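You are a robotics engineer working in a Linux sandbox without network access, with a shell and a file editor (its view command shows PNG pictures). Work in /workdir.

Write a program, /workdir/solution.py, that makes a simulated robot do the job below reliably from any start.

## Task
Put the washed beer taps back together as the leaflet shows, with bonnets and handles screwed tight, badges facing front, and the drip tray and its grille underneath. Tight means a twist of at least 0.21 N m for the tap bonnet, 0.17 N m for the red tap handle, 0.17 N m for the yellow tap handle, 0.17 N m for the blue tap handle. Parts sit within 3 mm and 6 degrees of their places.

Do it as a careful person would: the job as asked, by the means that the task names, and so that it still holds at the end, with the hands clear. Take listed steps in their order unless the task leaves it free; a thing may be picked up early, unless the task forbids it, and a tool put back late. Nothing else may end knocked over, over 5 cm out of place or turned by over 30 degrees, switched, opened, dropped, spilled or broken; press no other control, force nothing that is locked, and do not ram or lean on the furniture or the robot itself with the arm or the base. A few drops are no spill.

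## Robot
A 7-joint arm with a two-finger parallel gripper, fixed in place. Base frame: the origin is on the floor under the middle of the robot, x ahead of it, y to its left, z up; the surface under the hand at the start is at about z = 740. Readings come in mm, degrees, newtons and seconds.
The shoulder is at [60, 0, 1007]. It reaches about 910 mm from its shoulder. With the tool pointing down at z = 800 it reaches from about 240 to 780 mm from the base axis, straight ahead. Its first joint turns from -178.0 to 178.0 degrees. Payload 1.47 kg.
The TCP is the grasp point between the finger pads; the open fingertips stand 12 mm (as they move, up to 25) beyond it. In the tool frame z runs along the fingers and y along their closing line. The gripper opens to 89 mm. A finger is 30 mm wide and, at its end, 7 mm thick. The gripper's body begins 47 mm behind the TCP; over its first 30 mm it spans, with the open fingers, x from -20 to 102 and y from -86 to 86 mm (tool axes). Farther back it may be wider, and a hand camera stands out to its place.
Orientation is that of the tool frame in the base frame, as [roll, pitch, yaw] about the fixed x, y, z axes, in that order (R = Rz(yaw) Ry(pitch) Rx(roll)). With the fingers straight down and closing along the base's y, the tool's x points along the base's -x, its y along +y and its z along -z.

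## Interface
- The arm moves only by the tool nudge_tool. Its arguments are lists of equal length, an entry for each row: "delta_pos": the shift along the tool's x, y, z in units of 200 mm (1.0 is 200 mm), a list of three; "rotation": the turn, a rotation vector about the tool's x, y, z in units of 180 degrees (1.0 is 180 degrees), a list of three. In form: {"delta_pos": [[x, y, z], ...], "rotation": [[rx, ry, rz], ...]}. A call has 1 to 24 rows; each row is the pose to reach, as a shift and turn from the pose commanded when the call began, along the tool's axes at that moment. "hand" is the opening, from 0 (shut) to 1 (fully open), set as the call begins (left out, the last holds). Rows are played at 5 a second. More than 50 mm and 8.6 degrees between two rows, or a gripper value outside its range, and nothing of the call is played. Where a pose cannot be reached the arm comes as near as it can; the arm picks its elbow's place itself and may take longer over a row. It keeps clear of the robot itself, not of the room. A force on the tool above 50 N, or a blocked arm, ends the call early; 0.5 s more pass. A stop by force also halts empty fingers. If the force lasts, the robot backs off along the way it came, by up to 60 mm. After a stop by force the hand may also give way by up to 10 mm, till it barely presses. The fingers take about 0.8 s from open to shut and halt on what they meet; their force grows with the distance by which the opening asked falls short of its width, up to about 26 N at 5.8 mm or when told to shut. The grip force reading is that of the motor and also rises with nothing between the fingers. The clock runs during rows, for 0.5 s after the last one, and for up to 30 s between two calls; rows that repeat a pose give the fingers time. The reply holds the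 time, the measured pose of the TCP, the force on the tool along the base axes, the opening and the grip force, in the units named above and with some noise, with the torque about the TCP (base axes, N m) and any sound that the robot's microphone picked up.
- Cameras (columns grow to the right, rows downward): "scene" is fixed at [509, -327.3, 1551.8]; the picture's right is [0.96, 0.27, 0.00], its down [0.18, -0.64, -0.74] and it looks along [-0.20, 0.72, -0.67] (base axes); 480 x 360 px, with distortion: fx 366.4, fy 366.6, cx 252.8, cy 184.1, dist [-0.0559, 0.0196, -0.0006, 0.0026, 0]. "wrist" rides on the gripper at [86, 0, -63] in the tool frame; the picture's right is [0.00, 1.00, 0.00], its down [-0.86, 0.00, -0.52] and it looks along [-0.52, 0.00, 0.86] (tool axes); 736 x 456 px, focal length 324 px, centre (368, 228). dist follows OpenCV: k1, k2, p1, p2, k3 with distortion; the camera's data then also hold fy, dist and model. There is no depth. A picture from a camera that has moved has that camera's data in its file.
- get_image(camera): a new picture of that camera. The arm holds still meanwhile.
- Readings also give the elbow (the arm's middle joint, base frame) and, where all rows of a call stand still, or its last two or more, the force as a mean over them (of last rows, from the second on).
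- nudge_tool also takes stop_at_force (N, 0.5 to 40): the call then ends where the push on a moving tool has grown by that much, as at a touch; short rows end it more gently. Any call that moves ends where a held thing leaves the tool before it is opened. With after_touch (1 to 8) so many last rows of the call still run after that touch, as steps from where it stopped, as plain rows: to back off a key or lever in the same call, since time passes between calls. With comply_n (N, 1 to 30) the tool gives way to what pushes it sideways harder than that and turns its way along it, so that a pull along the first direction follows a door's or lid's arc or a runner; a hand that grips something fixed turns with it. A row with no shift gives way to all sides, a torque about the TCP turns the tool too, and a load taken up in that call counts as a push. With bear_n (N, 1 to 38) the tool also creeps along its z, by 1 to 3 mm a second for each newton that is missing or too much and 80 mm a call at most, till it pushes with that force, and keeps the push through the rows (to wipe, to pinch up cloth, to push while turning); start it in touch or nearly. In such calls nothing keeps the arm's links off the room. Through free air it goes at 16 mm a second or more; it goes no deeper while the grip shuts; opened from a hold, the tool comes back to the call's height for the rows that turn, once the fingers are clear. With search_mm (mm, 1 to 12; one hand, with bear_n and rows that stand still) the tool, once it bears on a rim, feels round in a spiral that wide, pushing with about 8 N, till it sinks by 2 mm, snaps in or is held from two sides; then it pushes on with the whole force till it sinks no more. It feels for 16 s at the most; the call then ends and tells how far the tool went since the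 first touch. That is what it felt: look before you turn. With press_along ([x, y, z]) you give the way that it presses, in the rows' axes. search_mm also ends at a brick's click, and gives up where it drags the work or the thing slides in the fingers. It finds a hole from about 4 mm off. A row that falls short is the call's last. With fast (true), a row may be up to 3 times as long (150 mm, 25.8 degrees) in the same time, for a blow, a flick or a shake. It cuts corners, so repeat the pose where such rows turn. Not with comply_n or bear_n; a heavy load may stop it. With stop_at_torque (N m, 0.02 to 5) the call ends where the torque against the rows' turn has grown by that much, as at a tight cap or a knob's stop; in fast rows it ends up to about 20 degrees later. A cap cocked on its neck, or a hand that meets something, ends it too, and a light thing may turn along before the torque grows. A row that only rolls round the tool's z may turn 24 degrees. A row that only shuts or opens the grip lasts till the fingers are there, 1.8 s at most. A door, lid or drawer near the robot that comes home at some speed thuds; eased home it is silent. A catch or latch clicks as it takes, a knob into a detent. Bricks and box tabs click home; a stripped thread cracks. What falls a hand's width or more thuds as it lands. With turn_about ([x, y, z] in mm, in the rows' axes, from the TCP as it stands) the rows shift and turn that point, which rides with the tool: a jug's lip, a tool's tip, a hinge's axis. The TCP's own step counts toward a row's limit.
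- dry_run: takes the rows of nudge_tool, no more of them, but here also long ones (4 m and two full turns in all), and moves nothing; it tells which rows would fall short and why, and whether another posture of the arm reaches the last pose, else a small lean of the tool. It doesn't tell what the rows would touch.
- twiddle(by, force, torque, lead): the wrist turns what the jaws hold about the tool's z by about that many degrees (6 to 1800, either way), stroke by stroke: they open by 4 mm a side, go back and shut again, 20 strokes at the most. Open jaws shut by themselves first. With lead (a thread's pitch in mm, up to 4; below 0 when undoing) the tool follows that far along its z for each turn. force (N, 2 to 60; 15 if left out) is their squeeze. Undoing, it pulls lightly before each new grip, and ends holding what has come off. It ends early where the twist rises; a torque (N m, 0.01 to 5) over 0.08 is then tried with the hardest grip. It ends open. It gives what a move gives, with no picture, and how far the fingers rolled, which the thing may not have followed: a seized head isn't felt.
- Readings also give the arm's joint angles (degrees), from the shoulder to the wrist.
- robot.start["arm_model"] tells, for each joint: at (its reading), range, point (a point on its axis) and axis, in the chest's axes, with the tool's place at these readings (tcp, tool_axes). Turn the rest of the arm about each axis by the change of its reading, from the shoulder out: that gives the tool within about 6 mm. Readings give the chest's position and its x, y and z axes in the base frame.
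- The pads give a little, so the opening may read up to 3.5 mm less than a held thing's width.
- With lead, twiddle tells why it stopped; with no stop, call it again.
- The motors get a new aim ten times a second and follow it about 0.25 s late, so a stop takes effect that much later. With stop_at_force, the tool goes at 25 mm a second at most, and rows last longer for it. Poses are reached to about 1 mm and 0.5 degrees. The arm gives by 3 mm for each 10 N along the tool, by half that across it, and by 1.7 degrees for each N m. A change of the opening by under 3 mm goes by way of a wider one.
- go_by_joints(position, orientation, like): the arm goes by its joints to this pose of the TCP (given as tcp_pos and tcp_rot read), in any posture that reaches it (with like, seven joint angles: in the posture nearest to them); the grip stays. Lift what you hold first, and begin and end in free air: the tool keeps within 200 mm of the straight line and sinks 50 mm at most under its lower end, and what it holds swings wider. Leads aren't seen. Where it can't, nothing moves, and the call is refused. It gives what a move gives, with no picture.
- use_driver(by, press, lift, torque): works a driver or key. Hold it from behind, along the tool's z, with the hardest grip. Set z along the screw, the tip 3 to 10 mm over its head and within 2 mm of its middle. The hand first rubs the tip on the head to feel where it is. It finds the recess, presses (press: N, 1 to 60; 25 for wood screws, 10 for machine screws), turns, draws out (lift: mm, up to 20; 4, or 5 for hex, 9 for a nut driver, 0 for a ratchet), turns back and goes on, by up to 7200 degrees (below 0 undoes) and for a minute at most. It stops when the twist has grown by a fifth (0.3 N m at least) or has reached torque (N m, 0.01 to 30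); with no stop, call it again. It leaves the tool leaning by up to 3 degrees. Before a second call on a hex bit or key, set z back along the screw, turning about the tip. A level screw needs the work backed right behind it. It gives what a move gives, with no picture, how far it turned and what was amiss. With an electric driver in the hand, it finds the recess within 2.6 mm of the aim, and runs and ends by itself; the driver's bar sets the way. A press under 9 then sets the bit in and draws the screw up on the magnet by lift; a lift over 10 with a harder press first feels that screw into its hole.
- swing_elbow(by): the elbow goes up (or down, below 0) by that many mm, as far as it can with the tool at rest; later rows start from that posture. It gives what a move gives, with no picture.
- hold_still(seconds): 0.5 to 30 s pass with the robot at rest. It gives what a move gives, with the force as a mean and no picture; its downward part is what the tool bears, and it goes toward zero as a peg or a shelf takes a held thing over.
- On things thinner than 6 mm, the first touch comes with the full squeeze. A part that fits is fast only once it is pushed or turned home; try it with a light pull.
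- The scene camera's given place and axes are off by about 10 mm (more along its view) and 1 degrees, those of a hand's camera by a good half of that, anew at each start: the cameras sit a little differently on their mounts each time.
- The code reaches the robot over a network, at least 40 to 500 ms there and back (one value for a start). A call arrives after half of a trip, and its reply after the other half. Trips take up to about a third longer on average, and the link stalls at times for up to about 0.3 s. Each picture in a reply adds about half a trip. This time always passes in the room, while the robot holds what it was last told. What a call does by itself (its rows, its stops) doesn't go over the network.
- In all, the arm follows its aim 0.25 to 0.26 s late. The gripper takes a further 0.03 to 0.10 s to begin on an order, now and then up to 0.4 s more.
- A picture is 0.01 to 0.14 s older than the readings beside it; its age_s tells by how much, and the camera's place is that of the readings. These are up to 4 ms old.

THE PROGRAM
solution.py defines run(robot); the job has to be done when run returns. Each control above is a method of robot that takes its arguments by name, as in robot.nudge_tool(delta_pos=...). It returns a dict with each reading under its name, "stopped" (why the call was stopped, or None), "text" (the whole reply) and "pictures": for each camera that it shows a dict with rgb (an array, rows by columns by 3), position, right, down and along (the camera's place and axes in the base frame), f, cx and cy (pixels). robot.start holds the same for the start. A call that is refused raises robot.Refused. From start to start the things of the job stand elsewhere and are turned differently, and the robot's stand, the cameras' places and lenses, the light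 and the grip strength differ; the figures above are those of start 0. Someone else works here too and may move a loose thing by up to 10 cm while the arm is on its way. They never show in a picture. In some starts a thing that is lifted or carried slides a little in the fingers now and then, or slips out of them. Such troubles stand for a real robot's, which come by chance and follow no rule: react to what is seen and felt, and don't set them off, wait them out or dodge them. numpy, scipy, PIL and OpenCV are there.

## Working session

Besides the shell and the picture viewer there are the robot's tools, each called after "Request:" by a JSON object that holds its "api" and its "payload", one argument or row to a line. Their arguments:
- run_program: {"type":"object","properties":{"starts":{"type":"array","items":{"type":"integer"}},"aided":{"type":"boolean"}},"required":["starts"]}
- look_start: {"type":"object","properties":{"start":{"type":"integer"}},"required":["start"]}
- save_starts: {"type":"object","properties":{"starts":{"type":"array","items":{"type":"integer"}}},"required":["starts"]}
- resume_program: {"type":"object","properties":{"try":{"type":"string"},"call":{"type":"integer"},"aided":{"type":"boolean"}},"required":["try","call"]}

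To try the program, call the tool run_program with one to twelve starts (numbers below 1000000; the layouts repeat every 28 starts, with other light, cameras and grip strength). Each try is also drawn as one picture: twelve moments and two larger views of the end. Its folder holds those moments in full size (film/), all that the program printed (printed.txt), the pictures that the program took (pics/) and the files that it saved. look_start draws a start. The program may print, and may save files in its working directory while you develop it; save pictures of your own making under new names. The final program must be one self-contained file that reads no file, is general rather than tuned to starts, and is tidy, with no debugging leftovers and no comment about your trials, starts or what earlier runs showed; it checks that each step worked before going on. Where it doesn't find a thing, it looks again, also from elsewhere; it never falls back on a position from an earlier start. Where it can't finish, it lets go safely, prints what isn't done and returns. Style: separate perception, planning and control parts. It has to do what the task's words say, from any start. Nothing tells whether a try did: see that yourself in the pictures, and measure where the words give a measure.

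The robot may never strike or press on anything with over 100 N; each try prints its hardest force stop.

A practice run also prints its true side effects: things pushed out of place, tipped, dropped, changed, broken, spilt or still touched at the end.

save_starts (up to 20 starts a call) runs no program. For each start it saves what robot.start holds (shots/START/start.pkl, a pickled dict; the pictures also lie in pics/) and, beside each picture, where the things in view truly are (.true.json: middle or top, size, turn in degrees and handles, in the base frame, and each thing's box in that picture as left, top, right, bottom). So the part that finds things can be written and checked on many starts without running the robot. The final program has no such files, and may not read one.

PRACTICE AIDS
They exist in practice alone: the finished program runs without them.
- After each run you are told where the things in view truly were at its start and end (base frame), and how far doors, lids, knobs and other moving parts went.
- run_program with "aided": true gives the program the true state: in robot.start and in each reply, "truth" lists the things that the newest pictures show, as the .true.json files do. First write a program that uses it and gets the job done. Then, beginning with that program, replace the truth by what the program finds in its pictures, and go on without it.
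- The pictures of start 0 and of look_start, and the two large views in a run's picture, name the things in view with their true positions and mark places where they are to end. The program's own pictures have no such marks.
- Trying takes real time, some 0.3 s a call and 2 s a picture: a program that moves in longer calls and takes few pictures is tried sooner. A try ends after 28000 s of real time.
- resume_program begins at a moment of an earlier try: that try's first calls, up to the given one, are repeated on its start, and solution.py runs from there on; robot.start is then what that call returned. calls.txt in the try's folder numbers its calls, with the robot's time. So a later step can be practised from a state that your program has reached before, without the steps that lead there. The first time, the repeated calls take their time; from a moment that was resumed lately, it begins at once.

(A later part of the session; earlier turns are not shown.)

Request:
{"api": "run_program", "payload": {
  "starts": [155,156,157,158,159,160,162,164,165,167,170,176],
  "aided": true
}}

```text
start 155: the program ran to its end; ended at 1026 s after 487 calls; force stops 0; side effects: none; picture: runs/034_start155/film.png
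truly, at the start (base frame, mm): ball washer middle [516.0, 253.0, 745.0], turned 29.0 degrees; seal ring middle [484.0, 442.0, 744.0], turned -64.0 degrees; brass collar middle [632.0, 284.0, 746.0], turned -127.0 degrees; red badge middle [154.0, 728.0, 785.0], turned -52.0 degrees; ball washer middle [373.0, 357.0, 745.0], turned 146.0 degrees; seal ring middle [422.0, 312.0, 744.0], turned -76.0 degrees; brass collar middle [440.0, 183.0, 746.0], turned 35.0 degrees; yellow badge middle [217.0, 777.0, 785.0], turned -52.0 degrees; ball washer middle [661.0, 229.0, 745.0], turned -18.0 degrees; seal ring middle [543.0, 312.0, 744.0], turned -41.0 degrees; brass collar middle [549.0, 153.0, 746.0], turned 38.0 degrees; blue badge middle [90.0, 679.0, 785.0], turned -52.0 degrees; drip tray middle [246.0, 436.0, 752.0], turned -36.0 degrees; drip grille middle [633.0, 444.0, 751.0], turned -46.0 degrees; tap bonnet middle [481.0, 343.0, 755.0], turned 123.0 degrees; red tap handle middle [196.0, 626.0, 796.0], turned 136.0 degrees
truly, at the end (base frame, mm): red badge middle [378.0, 648.0, 993.0], turned -45.0 degrees; brass collar middle [381.0, 544.0, 977.0], turned 34.0 degrees; yellow badge middle [431.0, 594.0, 993.0], turned -45.0 degrees; brass collar middle [327.0, 597.0, 977.0], turned -21.0 degrees; blue badge middle [485.0, 540.0, 993.0], turned -45.0 degrees; drip tray middle [356.0, 520.0, 757.0], turned -45.0 degrees; drip grille middle [357.0, 519.0, 770.0], turned -45.0 degrees; tap bonnet middle [434.0, 489.0, 956.0], turned 117.0 degrees; red tap handle middle [327.0, 597.0, 1025.0], turned 91.0 degrees; tap bonnet middle [327.0, 597.0, 956.0], turned 160.0 degrees; yellow tap handle middle [380.0, 543.0, 1025.0], turned 114.0 degrees; tap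 bonnet middle [380.0, 543.0, 956.0], turned -125.0 degrees; blue tap handle middle [434.0, 489.0, 1025.0], turned 92.0 degrees; handle rest middle [196.0, 625.0, 754.0], turned -44.0 degrees; badge rest middle [154.0, 727.0, 750.0], turned 38.0 degrees

start 156: the program ran to its end; ended at 1100 s after 468 calls; force stops 0; side effects: none; picture: runs/034_start156/film.png
truly, at the start (base frame, mm): ball washer middle [94.0, 477.0, 745.0], turned -50.0 degrees; seal ring middle [322.0, 301.0, 744.0], turned -111.0 degrees; brass collar middle [284.0, 251.0, 746.0], turned -156.0 degrees; red badge middle [71.0, 730.0, 785.0], turned -43.0 degrees; ball washer middle [544.0, 196.0, 745.0], turned -149.0 degrees; seal ring middle [398.0, 432.0, 744.0], turned 58.0 degrees; brass collar middle [214.0, 289.0, 746.0], turned -140.0 degrees; yellow badge middle [125.0, 788.0, 785.0], turned -43.0 degrees; ball washer middle [420.0, 163.0, 745.0], turned 57.0 degrees; seal ring middle [598.0, 288.0, 744.0], turned -110.0 degrees; brass collar middle [544.0, 305.0, 746.0], turned 132.0 degrees; blue badge middle [17.0, 671.0, 785.0], turned -43.0 degrees; drip tray middle [227.0, 409.0, 752.0], turned -42.0 degrees; drip grille middle [551.0, 427.0, 751.0], turned -44.0 degrees; tap bonnet middle [411.0, 374.0, 755.0], turned 142.0 degrees; red tap handle middle [128.0, 646.0, 796.0], turned 137.0 degrees
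truly, at the end (base frame, mm): red badge middle [307.0, 647.0, 993.0], turned -45.0 degrees; yellow badge middle [361.0, 594.0, 993.0], turned -45.0 degrees; brass collar middle [255.0, 597.0, 977.0], turned 129.0 degrees; blue badge middle [414.0, 540.0, 993.0], turned -46.0 degrees; drip tray middle [285.0, 519.0, 757.0], turned -45.0 degrees; drip grille middle [285.0, 519.0, 770.0], turned -45.0 degrees; tap bonnet middle [256.0, 597.0, 956.0], turned -139.0 degrees; red tap handle middle [256.0, 597.0, 1025.0], turned 121.0 degrees; tap bonnet middle [363.0, 489.0, 956.0], turned -44.0 degrees; yellow tap handle middle [310.0, 543.0, 1025.0], turned 145.0 degrees; tap bonnet middle [310.0, 543.0, 956.0], turned -81.0 degrees; blue tap handle middle [363.0, 489.0, 1025.0], turned 120.0 degrees; handle rest middle [128.0, 646.0, 754.0], turned -43.0 degrees; badge rest middle [71.0, 729.0, 750.0], turned 47.0 degrees

start 157: the program ran to its end; ended at 1203 s after 456 calls; force stops 0; side effects: none; picture: runs/034_start157/film.png
truly, at the start (base frame, mm): ball washer middle [575.0, 156.0, 745.0], turned -44.0 degrees; seal ring middle [389.0, 381.0, 744.0], turned 47.0 degrees; brass collar middle [417.0, 350.0, 746.0], turned -137.0 degrees; red badge middle [88.0, 752.0, 785.0], turned -40.0 degrees; ball washer middle [448.0, 136.0, 745.0], turned 75.0 degrees; seal ring middle [335.0, 251.0, 744.0], turned 91.0 degrees; brass collar middle [408.0, 174.0, 746.0], turned -126.0 degrees; yellow badge middle [140.0, 813.0, 785.0], turned -40.0 degrees; ball washer middle [542.0, 342.0, 745.0], turned -81.0 degrees; seal ring middle [392.0, 243.0, 744.0], turned -120.0 degrees; brass collar middle [427.0, 216.0, 746.0], turned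 -2.0 degrees; blue badge middle [36.0, 690.0, 785.0], turned -40.0 degrees; drip tray middle [238.0, 409.0, 752.0], turned -47.0 degrees; drip grille middle [585.0, 414.0, 751.0], turned -43.0 degrees; tap bonnet middle [458.0, 413.0, 755.0], turned 133.0 degrees; red tap handle middle [192.0, 676.0, 796.0], turned 125.0 degrees
truly, at the end (base frame, mm): brass collar middle [256.0, 597.0, 977.0], turned -136.0 degrees; red badge middle [307.0, 648.0, 993.0], turned -45.0 degrees; brass collar middle [310.0, 543.0, 977.0], turned -131.0 degrees; yellow badge middle [360.0, 594.0, 993.0], turned -45.0 degrees; brass collar middle [363.0, 490.0, 977.0], turned -5.0 degrees; blue badge middle [414.0, 541.0, 993.0], turned -44.0 degrees; drip tray middle [286.0, 518.0, 757.0], turned -45.0 degrees; drip grille middle [286.0, 519.0, 770.0], turned -45.0 degrees; tap bonnet middle [256.0, 597.0, 956.0], turned 161.0 degrees; red tap handle middle [256.0, 597.0, 1025.0], turned 108.0 degrees; tap bonnet middle [363.0, 489.0, 956.0], turned 128.0 degrees; yellow tap handle middle [310.0, 543.0, 1025.0], turned 72.0 degrees; tap bonnet middle [310.0, 543.0, 956.0], turned -105.0 degrees; blue tap handle middle [363.0, 489.0, 1025.0], turned -49.0 degrees; handle rest middle [192.0, 676.0, 754.0], turned -55.0 degrees; badge rest middle [88.0, 751.0, 750.0], turned 50.0 degrees

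start 158: the program ran to its end; ended at 1088 s after 465 calls; force stops 0; side effects: none; picture: runs/034_start158/film.png
truly, at the start (base frame, mm): ball washer middle [630.0, -226.0, 745.0], turned 118.0 degrees; seal ring middle [446.0, -125.0, 744.0], turned 87.0 degrees; brass collar middle [499.0, -216.0, 746.0], turned 138.0 degrees; red badge middle [572.0, 351.0, 785.0], turned -83.0 degrees; ball washer middle [571.0, -97.0, 745.0], turned 142.0 degrees; seal ring middle [531.0, -339.0, 744.0], turned 124.0 degrees; brass collar middle [507.0, -282.0, 746.0], turned 4.0 degrees; yellow badge middle [652.0, 360.0, 785.0], turned -83.0 degrees; ball washer middle [412.0, -200.0, 745.0], turned -77.0 degrees; seal ring middle [565.0, -270.0, 744.0], turned -42.0 degrees; brass collar middle [754.0, -62.0, 746.0], turned 178.0 degrees; blue badge middle [493.0, 341.0, 785.0], turned -83.0 degrees; drip tray middle [462.0, 19.0, 752.0], turned -92.0 degrees; drip grille middle [723.0, -223.0, 751.0], turned -92.0 degrees; tap bonnet middle [630.0, -129.0, 755.0], turned -89.0 degrees; red tap handle middle [511.0, 257.0, 796.0], turned 85.0 degrees
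truly, at the end (base frame, mm): brass collar middle [603.0, 66.0, 977.0], turned 135.0 degrees; red badge middle [675.0, 142.0, 993.0], turned -90.0 degrees; brass collar middle [603.0, -11.0, 977.0], turned 2.0 degrees; yellow badge middle [675.0, 66.0, 993.0], turned -90.0 degrees; brass collar middle [603.0, 141.0, 977.0], turned -177.0 degrees; blue badge middle [675.0, -11.0, 993.0], turned -90.0 degrees; drip tray middle [569.0, 66.0, 757.0], turned -90.0 degrees; drip grille middle [568.0, 65.0, 770.0], turned -90.0 degrees; tap bonnet middle [603.0, 141.0, 956.0], turned -39.0 degrees; red tap handle middle [603.0, 141.0, 1025.0], turned 80.0 degrees; tap bonnet middle [603.0, 65.0, 956.0], turned -176.0 degrees; yellow tap handle middle [603.0, 65.0, 1025.0], turned 74.0 degrees; tap bonnet middle [603.0, -11.0, 956.0], turned 124.0 degrees; blue tap handle middle [603.0, -11.0, 1025.0], turned 57.0 degrees; handle rest middle [511.0, 257.0, 754.0], turned -95.0 degrees; badge rest middle [571.0, 351.0, 750.0], turned 7.0 degrees

start 159: the program ran to its end; ended at 2068 s after 803 calls; force stops 0; side effects: none; picture: runs/034_start159/film.png
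truly, at the start (base frame, mm): ball washer middle [510.0, 205.0, 745.0], turned 63.0 degrees; seal ring middle [582.0, 224.0, 744.0], turned -88.0 degrees; brass collar middle [247.0, 232.0, 746.0], turned 126.0 degrees; red badge middle [117.0, 676.0, 785.0], turned -29.0 degrees; ball washer middle [402.0, 183.0, 745.0], turned -27.0 degrees; seal ring middle [454.0, 122.0, 744.0], turned 142.0 degrees; brass collar middle [644.0, 196.0, 746.0], turned 175.0 degrees; yellow badge middle [156.0, 746.0, 785.0], turned -29.0 degrees; ball washer middle [305.0, 180.0, 745.0], turned -150.0 degrees; seal ring middle [304.0, 275.0, 744.0], turned -67.0 degrees; brass collar middle [507.0, 130.0, 746.0], turned 28.0 degrees; blue badge middle [78.0, 606.0, 785.0], turned -29.0 degrees; drip tray middle [211.0, 377.0, 752.0], turned -47.0 degrees; drip grille middle [555.0, 367.0, 751.0], turned -42.0 degrees; tap bonnet middle [412.0, 322.0, 755.0], turned 131.0 degrees; red tap handle middle [119.0, 495.0, 796.0], turned -24.0 degrees
truly, at the end (base frame, mm): brass collar middle [363.0, 419.0, 977.0], turned 129.0 degrees; red badge middle [307.0, 577.0, 993.0], turned -44.0 degrees; brass collar middle [309.0, 473.0, 977.0], turned 177.0 degrees; yellow badge middle [360.0, 524.0, 993.0], turned -45.0 degrees; brass collar middle [256.0, 527.0, 977.0], turned 29.0 degrees; blue badge middle [414.0, 470.0, 993.0], turned -45.0 degrees; drip tray middle [285.0, 449.0, 757.0], turned -45.0 degrees; drip grille middle [284.0, 450.0, 770.0], turned -45.0 degrees; tap bonnet middle [256.0, 526.0, 956.0], turned 166.0 degrees; red tap handle middle [178.0, 525.0, 760.0], turned -63.0 degrees; tap bonnet middle [310.0, 472.0, 956.0], turned 91.0 degrees; yellow tap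 handle middle [310.0, 472.0, 1025.0], turned 128.0 degrees; tap bonnet middle [363.0, 419.0, 956.0], turned 136.0 degrees; blue tap handle middle [363.0, 419.0, 1025.0], turned 110.0 degrees; handle rest middle [124.0, 517.0, 754.0], turned -45.0 degrees; badge rest middle [116.0, 675.0, 750.0], turned 61.0 degrees

start 160: the program ran to its end; ended at 1126 s after 508 calls; force stops 0; side effects: none; picture: runs/034_start160/film.png
truly, at the start (base frame, mm): ball washer middle [696.0, 305.0, 745.0], turned -47.0 degrees; seal ring middle [586.0, 137.0, 744.0], turned 49.0 degrees; brass collar middle [649.0, 146.0, 746.0], turned 132.0 degrees; red badge middle [311.0, 717.0, 785.0], turned -47.0 degrees; ball washer middle [673.0, 188.0, 745.0], turned 7.0 degrees; seal ring middle [556.0, 375.0, 744.0], turned -59.0 degrees; brass collar middle [503.0, 187.0, 746.0], turned -36.0 degrees; yellow badge middle [369.0, 772.0, 785.0], turned -47.0 degrees; ball washer middle [582.0, 348.0, 745.0], turned -143.0 degrees; seal ring middle [557.0, 210.0, 744.0], turned -136.0 degrees; brass collar middle [614.0, 188.0, 746.0], turned 38.0 degrees; blue badge middle [252.0, 663.0, 785.0], turned -47.0 degrees; drip tray middle [383.0, 382.0, 752.0], turned -48.0 degrees; drip grille middle [750.0, 369.0, 751.0], turned -43.0 degrees; tap bonnet middle [604.0, 396.0, 755.0], turned 154.0 degrees; red tap handle middle [295.0, 554.0, 796.0], turned 128.0 degrees
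truly, at the end (base frame, mm): brass collar middle [541.0, 453.0, 977.0], turned 135.0 degrees; red badge middle [484.0, 612.0, 993.0], turned -43.0 degrees; brass collar middle [432.0, 562.0, 977.0], turned -40.0 degrees; yellow badge middle [538.0, 559.0, 993.0], turned -45.0 degrees; brass collar middle [487.0, 508.0, 977.0], turned 44.0 degrees; blue badge middle [591.0, 505.0, 993.0], turned -44.0 degrees; drip tray middle [463.0, 483.0, 757.0], turned -45.0 degrees; drip grille middle [463.0, 483.0, 770.0], turned -45.0 degrees; tap bonnet middle [433.0, 561.0, 956.0], turned -174.0 degrees; red tap handle middle [433.0, 561.0, 1025.0], turned 106.0 degrees; tap bonnet middle [540.0, 454.0, 956.0], turned 145.0 degrees; yellow tap handle middle [486.0, 508.0, 1025.0], turned 169.0 degrees; tap bonnet middle [486.0, 508.0, 956.0], turned 89.0 degrees; blue tap handle middle [540.0, 454.0, 1025.0], turned -157.0 degrees; handle rest middle [294.0, 554.0, 754.0], turned -52.0 degrees; badge rest middle [311.0, 717.0, 750.0], turned 43.0 degrees

start 162: the program ran to its end; ended at 1130 s after 468 calls; force stops 0; side effects: none; picture: runs/034_start162/film.png
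truly, at the start (base frame, mm): ball washer middle [600.0, -181.0, 745.0], turned -158.0 degrees; seal ring middle [499.0, -229.0, 744.0], turned 90.0 degrees; brass collar middle [527.0, -106.0, 746.0], turned -98.0 degrees; red badge middle [521.0, 410.0, 785.0], turned -86.0 degrees; ball washer middle [457.0, -109.0, 745.0], turned 0.0 degrees; seal ring middle [453.0, -64.0, 744.0], turned -13.0 degrees; brass collar middle [457.0, -154.0, 746.0], turned -6.0 degrees; yellow badge middle [601.0, 416.0, 785.0], turned -86.0 degrees; ball washer middle [413.0, -205.0, 745.0], turned -162.0 degrees; seal ring middle [510.0, -59.0, 744.0], turned -31.0 degrees; brass collar middle [413.0, -280.0, 746.0], turned 110.0 degrees; blue badge middle [441.0, 405.0, 785.0], turned -86.0 degrees; drip tray middle [438.0, 115.0, 752.0], turned -97.0 degrees; drip grille middle [704.0, -128.0, 751.0], turned -89.0 degrees; tap bonnet middle [579.0, -32.0, 755.0], turned 92.0 degrees; red tap handle middle [468.0, 317.0, 796.0], turned 86.0 degrees
truly, at the end (base frame, mm): brass collar middle [603.0, 116.0, 977.0], turned -94.0 degrees; red badge middle [675.0, 191.0, 993.0], turned -90.0 degrees; brass collar middle [604.0, 39.0, 977.0], turned -2.0 degrees; yellow badge middle [675.0, 116.0, 993.0], turned -90.0 degrees; brass collar middle [603.0, 192.0, 977.0], turned 108.0 degrees; blue badge middle [675.0, 39.0, 993.0], turned -90.0 degrees; drip tray middle [569.0, 114.0, 757.0], turned -90.0 degrees; drip grille middle [569.0, 112.0, 770.0], turned -90.0 degrees; tap bonnet middle [603.0, 191.0, 956.0], turned -11.0 degrees; red tap handle middle [603.0, 191.0, 1025.0], turned 78.0 degrees; tap bonnet middle [603.0, 39.0, 956.0], turned 142.0 degrees; yellow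 tap handle middle [603.0, 115.0, 1025.0], turned 81.0 degrees; tap bonnet middle [603.0, 115.0, 956.0], turned -147.0 degrees; blue tap handle middle [603.0, 39.0, 1025.0], turned 63.0 degrees; handle rest middle [468.0, 316.0, 754.0], turned -94.0 degrees; badge rest middle [521.0, 410.0, 750.0], turned 4.0 degrees

start 164: the program ran to its end; ended at 1232 s after 520 calls; force stops 0; side effects: none; picture: runs/034_start164/film.png
truly, at the start (base frame, mm): ball washer middle [308.0, 231.0, 745.0], turned 0.0 degrees; seal ring middle [480.0, 349.0, 744.0], turned -70.0 degrees; brass collar middle [359.0, 384.0, 746.0], turned -11.0 degrees; red badge middle [79.0, 690.0, 785.0], turned -53.0 degrees; ball washer middle [454.0, 484.0, 745.0], turned -82.0 degrees; seal ring middle [266.0, 378.0, 744.0], turned 135.0 degrees; yellow badge middle [143.0, 738.0, 785.0], turned -53.0 degrees; ball washer middle [372.0, 140.0, 745.0], turned 146.0 degrees; seal ring middle [539.0, 206.0, 744.0], turned -52.0 degrees; brass collar middle [447.0, 132.0, 746.0], turned -42.0 degrees; blue badge middle [16.0, 642.0, 785.0], turned -53.0 degrees; drip tray middle [170.0, 373.0, 752.0], turned -48.0 degrees; drip grille middle [541.0, 387.0, 751.0], turned -45.0 degrees; tap bonnet middle [347.0, 318.0, 755.0], turned 136.0 degrees; red tap handle middle [81.0, 545.0, 796.0], turned 131.0 degrees; tap bonnet middle [423.0, 379.0, 755.0], turned 109.0 degrees
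truly, at the end (base frame, mm): brass collar middle [274.0, 508.0, 977.0], turned -114.0 degrees; red badge middle [271.0, 613.0, 993.0], turned -44.0 degrees; brass collar middle [220.0, 561.0, 977.0], turned 63.0 degrees; yellow badge middle [325.0, 559.0, 993.0], turned -45.0 degrees; brass collar middle [327.0, 454.0, 977.0], turned -42.0 degrees; blue badge middle [379.0, 505.0, 993.0], turned -45.0 degrees; drip tray middle [250.0, 484.0, 757.0], turned -45.0 degrees; drip grille middle [249.0, 485.0, 770.0], turned -45.0 degrees; tap bonnet middle [274.0, 508.0, 956.0], turned -109.0 degrees; red tap handle middle [221.0, 561.0, 1025.0], turned 120.0 degrees; tap bonnet middle [221.0, 561.0, 956.0], turned 136.0 degrees; yellow tap handle middle [274.0, 508.0, 1025.0], turned 128.0 degrees; tap bonnet middle [328.0, 454.0, 956.0], turned -177.0 degrees; blue tap handle middle [328.0, 454.0, 1025.0], turned -44.0 degrees; handle rest middle [81.0, 545.0, 754.0], turned -49.0 degrees; badge rest middle [80.0, 689.0, 750.0], turned 37.0 degrees

start 165: the program ran to its end; ended at 1070 s after 458 calls; force stops 0; side effects: none; picture: runs/034_start165/film.png
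truly, at the start (base frame, mm): ball washer middle [478.0, 310.0, 745.0], turned -147.0 degrees; seal ring middle [336.0, 297.0, 744.0], turned 143.0 degrees; brass collar middle [416.0, 181.0, 746.0], turned -17.0 degrees; red badge middle [82.0, 629.0, 785.0], turned -47.0 degrees; ball washer middle [334.0, 240.0, 745.0], turned 147.0 degrees; seal ring middle [370.0, 164.0, 744.0], turned -174.0 degrees; brass collar middle [506.0, 564.0, 746.0], turned -18.0 degrees; yellow badge middle [141.0, 683.0, 785.0], turned -47.0 degrees; ball washer middle [626.0, 262.0, 745.0], turned 131.0 degrees; seal ring middle [417.0, 333.0, 744.0], turned 70.0 degrees; brass collar middle [534.0, 239.0, 746.0], turned -132.0 degrees; blue badge middle [24.0, 574.0, 785.0], turned -47.0 degrees; drip tray middle [226.0, 383.0, 752.0], turned -45.0 degrees; drip grille middle [609.0, 398.0, 751.0], turned -48.0 degrees; tap bonnet middle [451.0, 390.0, 755.0], turned 150.0 degrees; red tap handle middle [175.0, 597.0, 796.0], turned 134.0 degrees
truly, at the end (base frame, mm): brass collar middle [399.0, 454.0, 977.0], turned -14.0 degrees; red badge middle [342.0, 613.0, 993.0], turned -45.0 degrees; brass collar middle [292.0, 561.0, 977.0], turned -25.0 degrees; yellow badge middle [396.0, 559.0, 993.0], turned -45.0 degrees; brass collar middle [345.0, 508.0, 977.0], turned -129.0 degrees; blue badge middle [450.0, 505.0, 993.0], turned -45.0 degrees; drip tray middle [321.0, 483.0, 757.0], turned -45.0 degrees; drip grille middle [322.0, 482.0, 770.0], turned -45.0 degrees; tap bonnet middle [291.0, 561.0, 956.0], turned -97.0 degrees; red tap handle middle [291.0, 561.0, 1025.0], turned 135.0 degrees; tap bonnet middle [345.0, 508.0, 956.0], turned -110.0 degrees; yellow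 tap handle middle [345.0, 508.0, 1025.0], turned 128.0 degrees; tap bonnet middle [399.0, 454.0, 956.0], turned -158.0 degrees; blue tap handle middle [399.0, 454.0, 1025.0], turned 119.0 degrees; handle rest middle [176.0, 597.0, 754.0], turned -46.0 degrees; badge rest middle [82.0, 628.0, 750.0], turned 43.0 degrees

start 167: the program ran to its end; ended at 1167 s after 534 calls; force stops 0; side effects: none; picture: runs/034_start167/film.png
truly, at the start (base frame, mm): ball washer middle [235.0, -419.0, 745.0], turned -51.0 degrees; seal ring middle [299.0, -211.0, 744.0], turned -80.0 degrees; brass collar middle [234.0, -275.0, 746.0], turned 127.0 degrees; red badge middle [670.0, 33.0, 785.0], turned -133.0 degrees; ball washer middle [191.0, -448.0, 745.0], turned -2.0 degrees; seal ring middle [174.0, -279.0, 744.0], turned -41.0 degrees; brass collar middle [558.0, -435.0, 746.0], turned 118.0 degrees; yellow badge middle [728.0, -22.0, 785.0], turned -133.0 degrees; ball washer middle [357.0, -358.0, 745.0], turned 78.0 degrees; seal ring middle [669.0, -343.0, 744.0], turned -101.0 degrees; brass collar middle [218.0, -365.0, 746.0], turned 140.0 degrees; blue badge middle [611.0, 87.0, 785.0], turned -133.0 degrees; drip tray middle [422.0, -117.0, 752.0], turned -141.0 degrees; drip grille middle [433.0, -531.0, 751.0], turned -136.0 degrees; tap bonnet middle [362.0, -289.0, 755.0], turned 40.0 degrees; red tap handle middle [668.0, -91.0, 796.0], turned 44.0 degrees
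truly, at the end (base frame, mm): red badge middle [648.0, -237.0, 993.0], turned -135.0 degrees; brass collar middle [597.0, -185.0, 977.0], turned 108.0 degrees; yellow badge middle [594.0, -290.0, 993.0], turned -135.0 degrees; brass collar middle [543.0, -239.0, 977.0], turned 139.0 degrees; blue badge middle [540.0, -344.0, 993.0], turned -136.0 degrees; drip tray middle [519.0, -215.0, 757.0], turned -135.0 degrees; drip grille middle [519.0, -217.0, 770.0], turned -135.0 degrees; tap bonnet middle [543.0, -239.0, 956.0], turned 101.0 degrees; red tap handle middle [597.0, -185.0, 1025.0], turned 48.0 degrees; tap bonnet middle [597.0, -185.0, 956.0], turned 139.0 degrees; yellow tap handle middle [543.0, -239.0, 1025.0], turned 40.0 degrees; tap bonnet middle [489.0, -293.0, 956.0], turned 66.0 degrees; blue tap handle middle [489.0, -293.0, 1025.0], turned 81.0 degrees; handle rest middle [668.0, -90.0, 754.0], turned -136.0 degrees; badge rest middle [669.0, 33.0, 750.0], turned -43.0 degrees

start 170: the program ran to its end; ended at 1154 s after 454 calls; force stops 0; side effects: none; picture: runs/034_start170/film.png
truly, at the start (base frame, mm): ball washer middle [508.0, 174.0, 745.0], turned -32.0 degrees; seal ring middle [377.0, 207.0, 744.0], turned -54.0 degrees; brass collar middle [500.0, 255.0, 746.0], turned -58.0 degrees; red badge middle [100.0, 602.0, 785.0], turned -49.0 degrees; ball washer middle [238.0, 267.0, 745.0], turned 44.0 degrees; seal ring middle [343.0, 227.0, 744.0], turned -58.0 degrees; brass collar middle [445.0, 179.0, 746.0], turned 108.0 degrees; yellow badge middle [160.0, 655.0, 785.0], turned -49.0 degrees; ball washer middle [358.0, 275.0, 745.0], turned -116.0 degrees; seal ring middle [447.0, 623.0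, 744.0], turned -89.0 degrees; brass collar middle [552.0, 525.0, 746.0], turned -42.0 degrees; blue badge middle [40.0, 550.0, 785.0], turned -49.0 degrees; drip tray middle [245.0, 375.0, 752.0], turned -48.0 degrees; drip grille middle [666.0, 341.0, 751.0], turned -53.0 degrees; tap bonnet middle [471.0, 309.0, 755.0], turned 164.0 degrees; red tap handle middle [244.0, 606.0, 796.0], turned 66.0 degrees
truly, at the end (base frame, mm): brass collar middle [434.0, 419.0, 977.0], turned -59.0 degrees; red badge middle [378.0, 577.0, 993.0], turned -45.0 degrees; brass collar middle [381.0, 473.0, 977.0], turned 104.0 degrees; yellow badge middle [431.0, 524.0, 993.0], turned -45.0 degrees; brass collar middle [327.0, 527.0, 977.0], turned -39.0 degrees; blue badge middle [485.0, 470.0, 993.0], turned -45.0 degrees; drip tray middle [355.0, 448.0, 757.0], turned -45.0 degrees; drip grille middle [355.0, 448.0, 770.0], turned -45.0 degrees; tap bonnet middle [327.0, 526.0, 956.0], turned -119.0 degrees; red tap handle middle [327.0, 526.0, 1025.0], turned 69.0 degrees; tap bonnet middle [380.0, 472.0, 956.0], turned -103.0 degrees; yellow tap handle middle [380.0, 472.0, 1025.0], turned 154.0 degrees; tap bonnet middle [434.0, 419.0, 956.0], turned 170.0 degrees; blue tap handle middle [434.0, 419.0, 1025.0], turned 116.0 degrees; handle rest middle [246.0, 621.0, 754.0], turned -42.0 degrees; badge rest middle [100.0, 602.0, 750.0], turned 41.0 degrees

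start 176: the program ran to its end; ended at 1312 s after 551 calls; force stops 0; side effects: none; picture: runs/034_start176/film.png
truly, at the start (base frame, mm): ball washer middle [669.0, 205.0, 745.0], turned 62.0 degrees; seal ring middle [432.0, 329.0, 744.0], turned 47.0 degrees; brass collar middle [517.0, 232.0, 746.0], turned -129.0 degrees; red badge middle [136.0, 638.0, 785.0], turned -33.0 degrees; ball washer middle [384.0, 332.0, 745.0], turned 37.0 degrees; seal ring middle [634.0, 266.0, 744.0], turned -31.0 degrees; brass collar middle [476.0, 177.0, 746.0], turned -77.0 degrees; yellow badge middle [180.0, 705.0, 785.0], turned -33.0 degrees; ball washer middle [547.0, 258.0, 745.0], turned -147.0 degrees; seal ring middle [602.0, 108.0, 744.0], turned 132.0 degrees; brass collar middle [594.0, 218.0, 746.0], turned 36.0 degrees; blue badge middle [92.0, 571.0, 785.0], turned -33.0 degrees; drip tray middle [269.0, 431.0, 752.0], turned -36.0 degrees; drip grille middle [700.0, 365.0, 751.0], turned -49.0 degrees; tap bonnet middle [513.0, 374.0, 755.0], turned 107.0 degrees; red tap handle middle [335.0, 680.0, 796.0], turned 126.0 degrees
truly, at the end (base frame, mm): brass collar middle [362.0, 562.0, 977.0], turned -125.0 degrees; red badge middle [413.0, 613.0, 993.0], turned -45.0 degrees; brass collar middle [469.0, 454.0, 977.0], turned -79.0 degrees; yellow badge middle [467.0, 559.0, 993.0], turned -45.0 degrees; brass collar middle [416.0, 508.0, 977.0], turned 48.0 degrees; blue badge middle [521.0, 505.0, 993.0], turned -45.0 degrees; drip tray middle [390.0, 484.0, 757.0], turned -45.0 degrees; drip grille middle [390.0, 484.0, 770.0], turned -45.0 degrees; tap bonnet middle [362.0, 561.0, 956.0], turned 75.0 degrees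; red tap handle middle [362.0, 561.0, 1025.0], turned -143.0 degrees; tap bonnet middle [416.0, 508.0, 956.0], turned 163.0 degrees; yellow tap handle middle [416.0, 508.0, 1025.0], turned 122.0 degrees; tap bonnet middle [470.0, 454.0, 956.0], turned 28.0 degrees; blue tap handle middle [470.0, 454.0, 1025.0], turned -162.0 degrees; badge rest middle [136.0, 637.0, 750.0], turned 57.0 degrees; handle rest middle [335.0, 680.0, 754.0], turned -54.0 degrees
```

```bash
cd /workdir; cat dev/bad.sh; for s in 155 156 157 158 159 160 162 164 165 167 170 176; do echo "== $s"; grep -E "Not done|All parts|TROUBLE|CRASH|SOUND" runs/034_start$s/log.txt | cut -c1-170; done
```

```text
#!/bin/bash
# bad.sh RUN START : only the unusual lines
grep -E "TROUBLE|catches|sighting|novelties|found|again|in fingers|inspect|SOUND|Not done|All parts|CRASH|Error|^[a-z]+ [a-z]+ cpu|grille end|pushed" runs/$1_start$2/log.txt | sed -E 's/ +/ /g; s/ F \[[^]]*\]//; s/ in row [0-9]+: the.*//; s/ Tz -?[0-9.]+//; s/np.float64//g; s/array//g' | awk '/ cpu /{h=$0; next} {if(h){print h; h=""} print}' | cut -c1-${3:-150}
== 155
All parts are in place, and the bonnets and handles are tight.
== 156
All parts are in place, and the bonnets and handles are tight.
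== 157
All parts are in place, and the bonnets and handles are tight.
== 158
All parts are in place, and the bonnets and handles are tight.
== 159
   [62] 922s TROUBLE it slipped out of the fingers at [-149.7   75.8  301.4] F [0.7, 0.4, 0.7] Tz -0.02 w 0.0 23.0 in row 7: the held thing left th
   [139] 1503s TROUBLE it is nowhere to be seen at [-85.7 241.7 189.7] F [-0.3, -0.4, -0.3] Tz 0.02 w 88.7 0.1 
   [200] 2047s TROUBLE it is nowhere to be seen at [-85.5 243.4 189.4] F [0.0, -0.2, -0.2] Tz 0.02 w 88.7 0.0 
Not done: the handle (red), because it is nowhere to be seen.
== 160
All parts are in place, and the bonnets and handles are tight.
== 162
All parts are in place, and the bonnets and handles are tight.
== 164
   [33] 445s TROUBLE it slipped out of the fingers at [-242.5 -220.    55.3] F [0.1, 0.8, 0.3] Tz 0.03 w 0.1 23.0 in row 1: the held thing left th
   [46] 564s TROUBLE it slipped out of the fingers at [-154.2 -185.1   74.9] F [0.2, -0.5, -0.8] Tz -0.01 w 0.2 22.4 in row 4: the held thing left th
All parts are in place, and the bonnets and handles are tight.
== 165
All parts are in place, and the bonnets and handles are tight.
== 167
   [44] 697s TROUBLE the fingers met something on their way down to it at [87.1  0.6 30.4] F [0.5, -0.6, 0.3] Tz 0.04 w 25.3 0.0 in row 5: the force on the tool 
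All parts are in place, and the bonnets and handles are tight.
== 170
All parts are in place, and the bonnets and handles are tight.
== 176
   [31] 365s TROUBLE it is no longer where it was at [-151.3 -351.3  175.6] F [-0.5, -0.1, 0.4] Tz 0.02 w 88.9 0.0 
   [54] 717s TROUBLE it slipped out of the fingers at [-215.6 -119.7  214. ] F [-2.7, 3.1, 1.0] Tz 0.04 w 0.0 20.6 in row 11: the held thing left t
All parts are in place, and the bonnets and handles are tight.
```

```bash
cd /workdir; dev/bad.sh 034 159 200 | tail -60; cat dev/v1.py; cat dev/lib.py | head -80
```

```text
bonnet yellow cpu 64
 in fingers ((2.0), (0.0)) 0.47 0.80
handle red cpu 77
 [62] 922s TROUBLE it slipped out of the fingers at [-149.7 75.8 301.4] w 0.0 23.0
 sighting None 0.42
 novelties [([-128.2, 142.8]), ([-244.6, 165.2]), ([-128.8, 264.4]), ([-10.4, 296.9]), ([-112.6, 238.9])]
 sighting (([-128.4, 129.5, 19.9]), ([0.7, 0.7, 0.1]), True) 0.18
 sighting None 0.30
 sighting None 0.32
 sighting None 0.27
 sighting None 0.35
handle red cpu 167
 sighting None 0.38
 novelties [([-243.9, 165.5]), ([-127.5, 142.6]), ([-128.9, 264.5]), ([-10.6, 296.7]), ([-103.5, 251.7])]
 sighting None 0.26
 sighting (([-127.7, 126.7, 22.8]), ([-0.7, -0.7, 0.1]), True) 0.35
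 sighting None 0.25
 sighting None 0.24
 sighting None 0.32
 [139] 1503s TROUBLE it is nowhere to be seen at [-85.7 241.7 189.7] w 88.7 0.1 
tray holder cpu 274
 again [ 0.5 -0.4 0. ] 0.64
 [146] 1579s pushed [-167.4 0.1 36.6] w 0.0 22.8
grille holder cpu 276
 [149] 1619s grille end at 6.6 w 13.9 0.0
 [149] 1628s grille end at 6.5 w 13.9 0.0
 [149] 1640s grille end at 1.1 w 13.9 0.1
 [149] 1645s grille end at 1.1 w 13.9 0.1
 [149] 1653s grille end at 1.1 w 13.8 0.1
 [149] 1663s grille end at 1.1 w 13.8 0.0
handle red cpu 278
 sighting None 0.29
 novelties [([-110.3, 26.3]), ([-243.5, 165.5]), ([-217.2, 140.4]), ([-129. , 264.6]), ([-10.4, 296.7]), ([-104. , 252.9])]
 sighting None 0.57
 sighting None 0.29
 sighting None 0.29
 sighting None 0.28
 sighting None 0.24
 sighting None 0.31
 [200] 2047s TROUBLE it is nowhere to be seen at [-85.5 243.4 189.4] w 88.7 0.0 
Not done: the handle (red), because it is nowhere to be seen.
import sys; sys.path.insert(0,'dev')
from lib import *
V,T,w=trace(sys.argv[1]); show(V,[int(a) for a in sys.argv[4:]],n=int(sys.argv[2]),s=float(sys.argv[3]))
import glob,pickle,json,sys,time
import numpy as np,cv2
np.set_printoptions(precision=2,suppress=True,linewidth=220)
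for _f in sorted(glob.glob('/workdir/src/*.py')): exec(compile(open(_f).read(),_f,'exec'),globals())
def tool_of(r): return Frame(np.array(r['tcp_pos'],float),Rotation.from_euler('xyz',r['tcp_rot'],degrees=True).as_matrix())
def shot(i):
    s=pickle.load(open(f'/workdir/shots/{i}/start.pkl','rb'))
    return View(s['pictures']['wrist'],tool_of(s),s['opening'],Mount())
def truth(i): return json.load(open(f'/workdir/shots/{i}/pics/000_scene.true.json'))['things']
def tile(ims,n):
    ims=[np.dstack([i]*3) if i.ndim==2 else i for i in ims]
    h=max(i.shape[0] for i in ims); w=max(i.shape[1] for i in ims)
    ims=[np.pad(i,((0,h-i.shape[0]),(0,w-i.shape[1]),(0,0))) for i in ims]
    while len(ims)%n: ims.append(ims[0]*0)
    return np.vstack([np.hstack(ims[k:k+n]) for k in range(0,len(ims),n)])
def save(im,n='a'): cv2.imwrite(f'/workdir/v/{n}.png',np.ascontiguousarray(im[...,::-1]))
def u8(x): return (np.clip(x,0,1)*255).astype(np.uint8)
def label(im,t):
    im=np.ascontiguousarray(im); cv2.putText(im,str(t),(2,12),0,0.45,(0,255,255),1); return im
def loadrun(path,cal=None):
    L=pickle.load(open(sorted(glob.glob(f'/workdir/runs/{path}*log.pkl' if path.endswith("/") else f'/workdir/runs/{path}*/log.pkl'))[-1] if not path.endswith('.pkl') else path,'rb')); m=Mount()
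    V=[View(e['pic'],Frame(e['o'],e['a']),e['opening'],m) for e in L]
    for v,e in zip(V,L): v.e=e
    if cal: calibrate(m,V[:cal])
    for v in V: v.refresh()
    return V
def overlay(v,frame,shape,s=1,im=None,col=(0,255,0)):
    if im is None: im=cv2.resize(v.rgb,None,fx=s,fy=s,interpolation=cv2.INTER_CUBIC)
    o=shape(frame.inner(v.eye))
    for p in (v.project(frame.outer(o[:,:3]))+0.5)*s-0.5:
        if abs(p).max()<1e4: cv2.circle(im,(int(round(p[0])),int(round(p[1]))),0,col,-1)
    return im
SURV=[0,1,3,4,6,8,9,12,17,21,23,24,26]
def cached(i):
    err,T=pickle.load(open(f'/workdir/dev/cache/{i}.pkl','rb'))
    V=loadrun(f'00[89]_start{i}/')
    V[0].mount.error=err
    for v in V: v.refresh()
    return V[-7:],Frame(*T)
def showlog(path,idx=None,crop=None,n=3,s=1.0,name='a'):
    V=loadrun(path)
    ims=[]
    for k,v in enumerate(V):
        if idx is not None and k not in idx: continue
        im=v.rgb if crop is None else v.rgb[crop[1]:crop[3],crop[0]:crop[2]]
        im=cv2.resize(im,None,fx=s,fy=s,interpolation=cv2.INTER_CUBIC if s>1 else cv2.INTER_AREA)
        ims.append(label(im,f"{k} {v.e.get('tag')}"))
    save(tile(ims,n),name); return V
def survey(i): return loadrun(f'0[12][890]_start{112+i}/')
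def alltruth(V):
    out=[]
    for v in V:
        for t in v.e['truth'] or []:
            if not any(o['name']==t['name'] and np.linalg.norm(np.subtract(o['centre'],t['centre']))<3 for o in out): out.append(t)
    return out
LAY=[i for i in range(28) if i not in (17,19)]
def cached2(i):
    err,T=pickle.load(open(f'/workdir/dev/cache/s{i}.pkl','rb'))
    V=survey(i); V[0].mount.error=err
    for v in V: v.refresh()
    return V[-9:],Frame(*T),alltruth(V)
def overlay(v,frame,shape,s=1,im=None,col=(0,255,0)):
    if im is None: im=cv2.resize(v.rgb,None,fx=s,fy=s,interpolation=cv2.INTER_CUBIC)
    o=shape(frame.inner(v.eye))
    for p in (v.project(frame.outer(o[:,:3]))+0.5)*s-0.5:
        if abs(p).max()<1e4: cv2.circle(im,(int(round(p[0])),int(round(p[1]))),int(s>2),col,-1)
    return im
def crop(im,c,h):
    im=np.pad(im,((h,h),(h,h),(0,0))); c=np.clip(np.array(c).astype(int),0,[im.shape[1]-2*h,im.shape[0]-2*h])
    return im[c[1]:c[1]+2*h,c[0]:c[0]+2*h]
def trace(path):
    D=pickle.load(open(sorted(glob.glob(f'/workdir/runs/*{path}/trace.pkl'))[-1],'rb')); m=Mount(); m.error=D['error']; V=[]
    for e in D['log']:
        e['pic']['rgb']=cv2.imdecode(e['pic']['rgb'],1)
        v=View(e['pic'],Frame(e['o'],e['a']),e['opening'],m); v.e=e; del v.smooth; V.append(v)
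    for v in V: v.refresh()
    return V,D['tower'] and Frame(*D['tower']),D['wood']
def _smooth(self,name):
    if name=='smooth': return cv2.GaussianBlur(self.rgb.astype(np.float32),(0,0),0.6)
```

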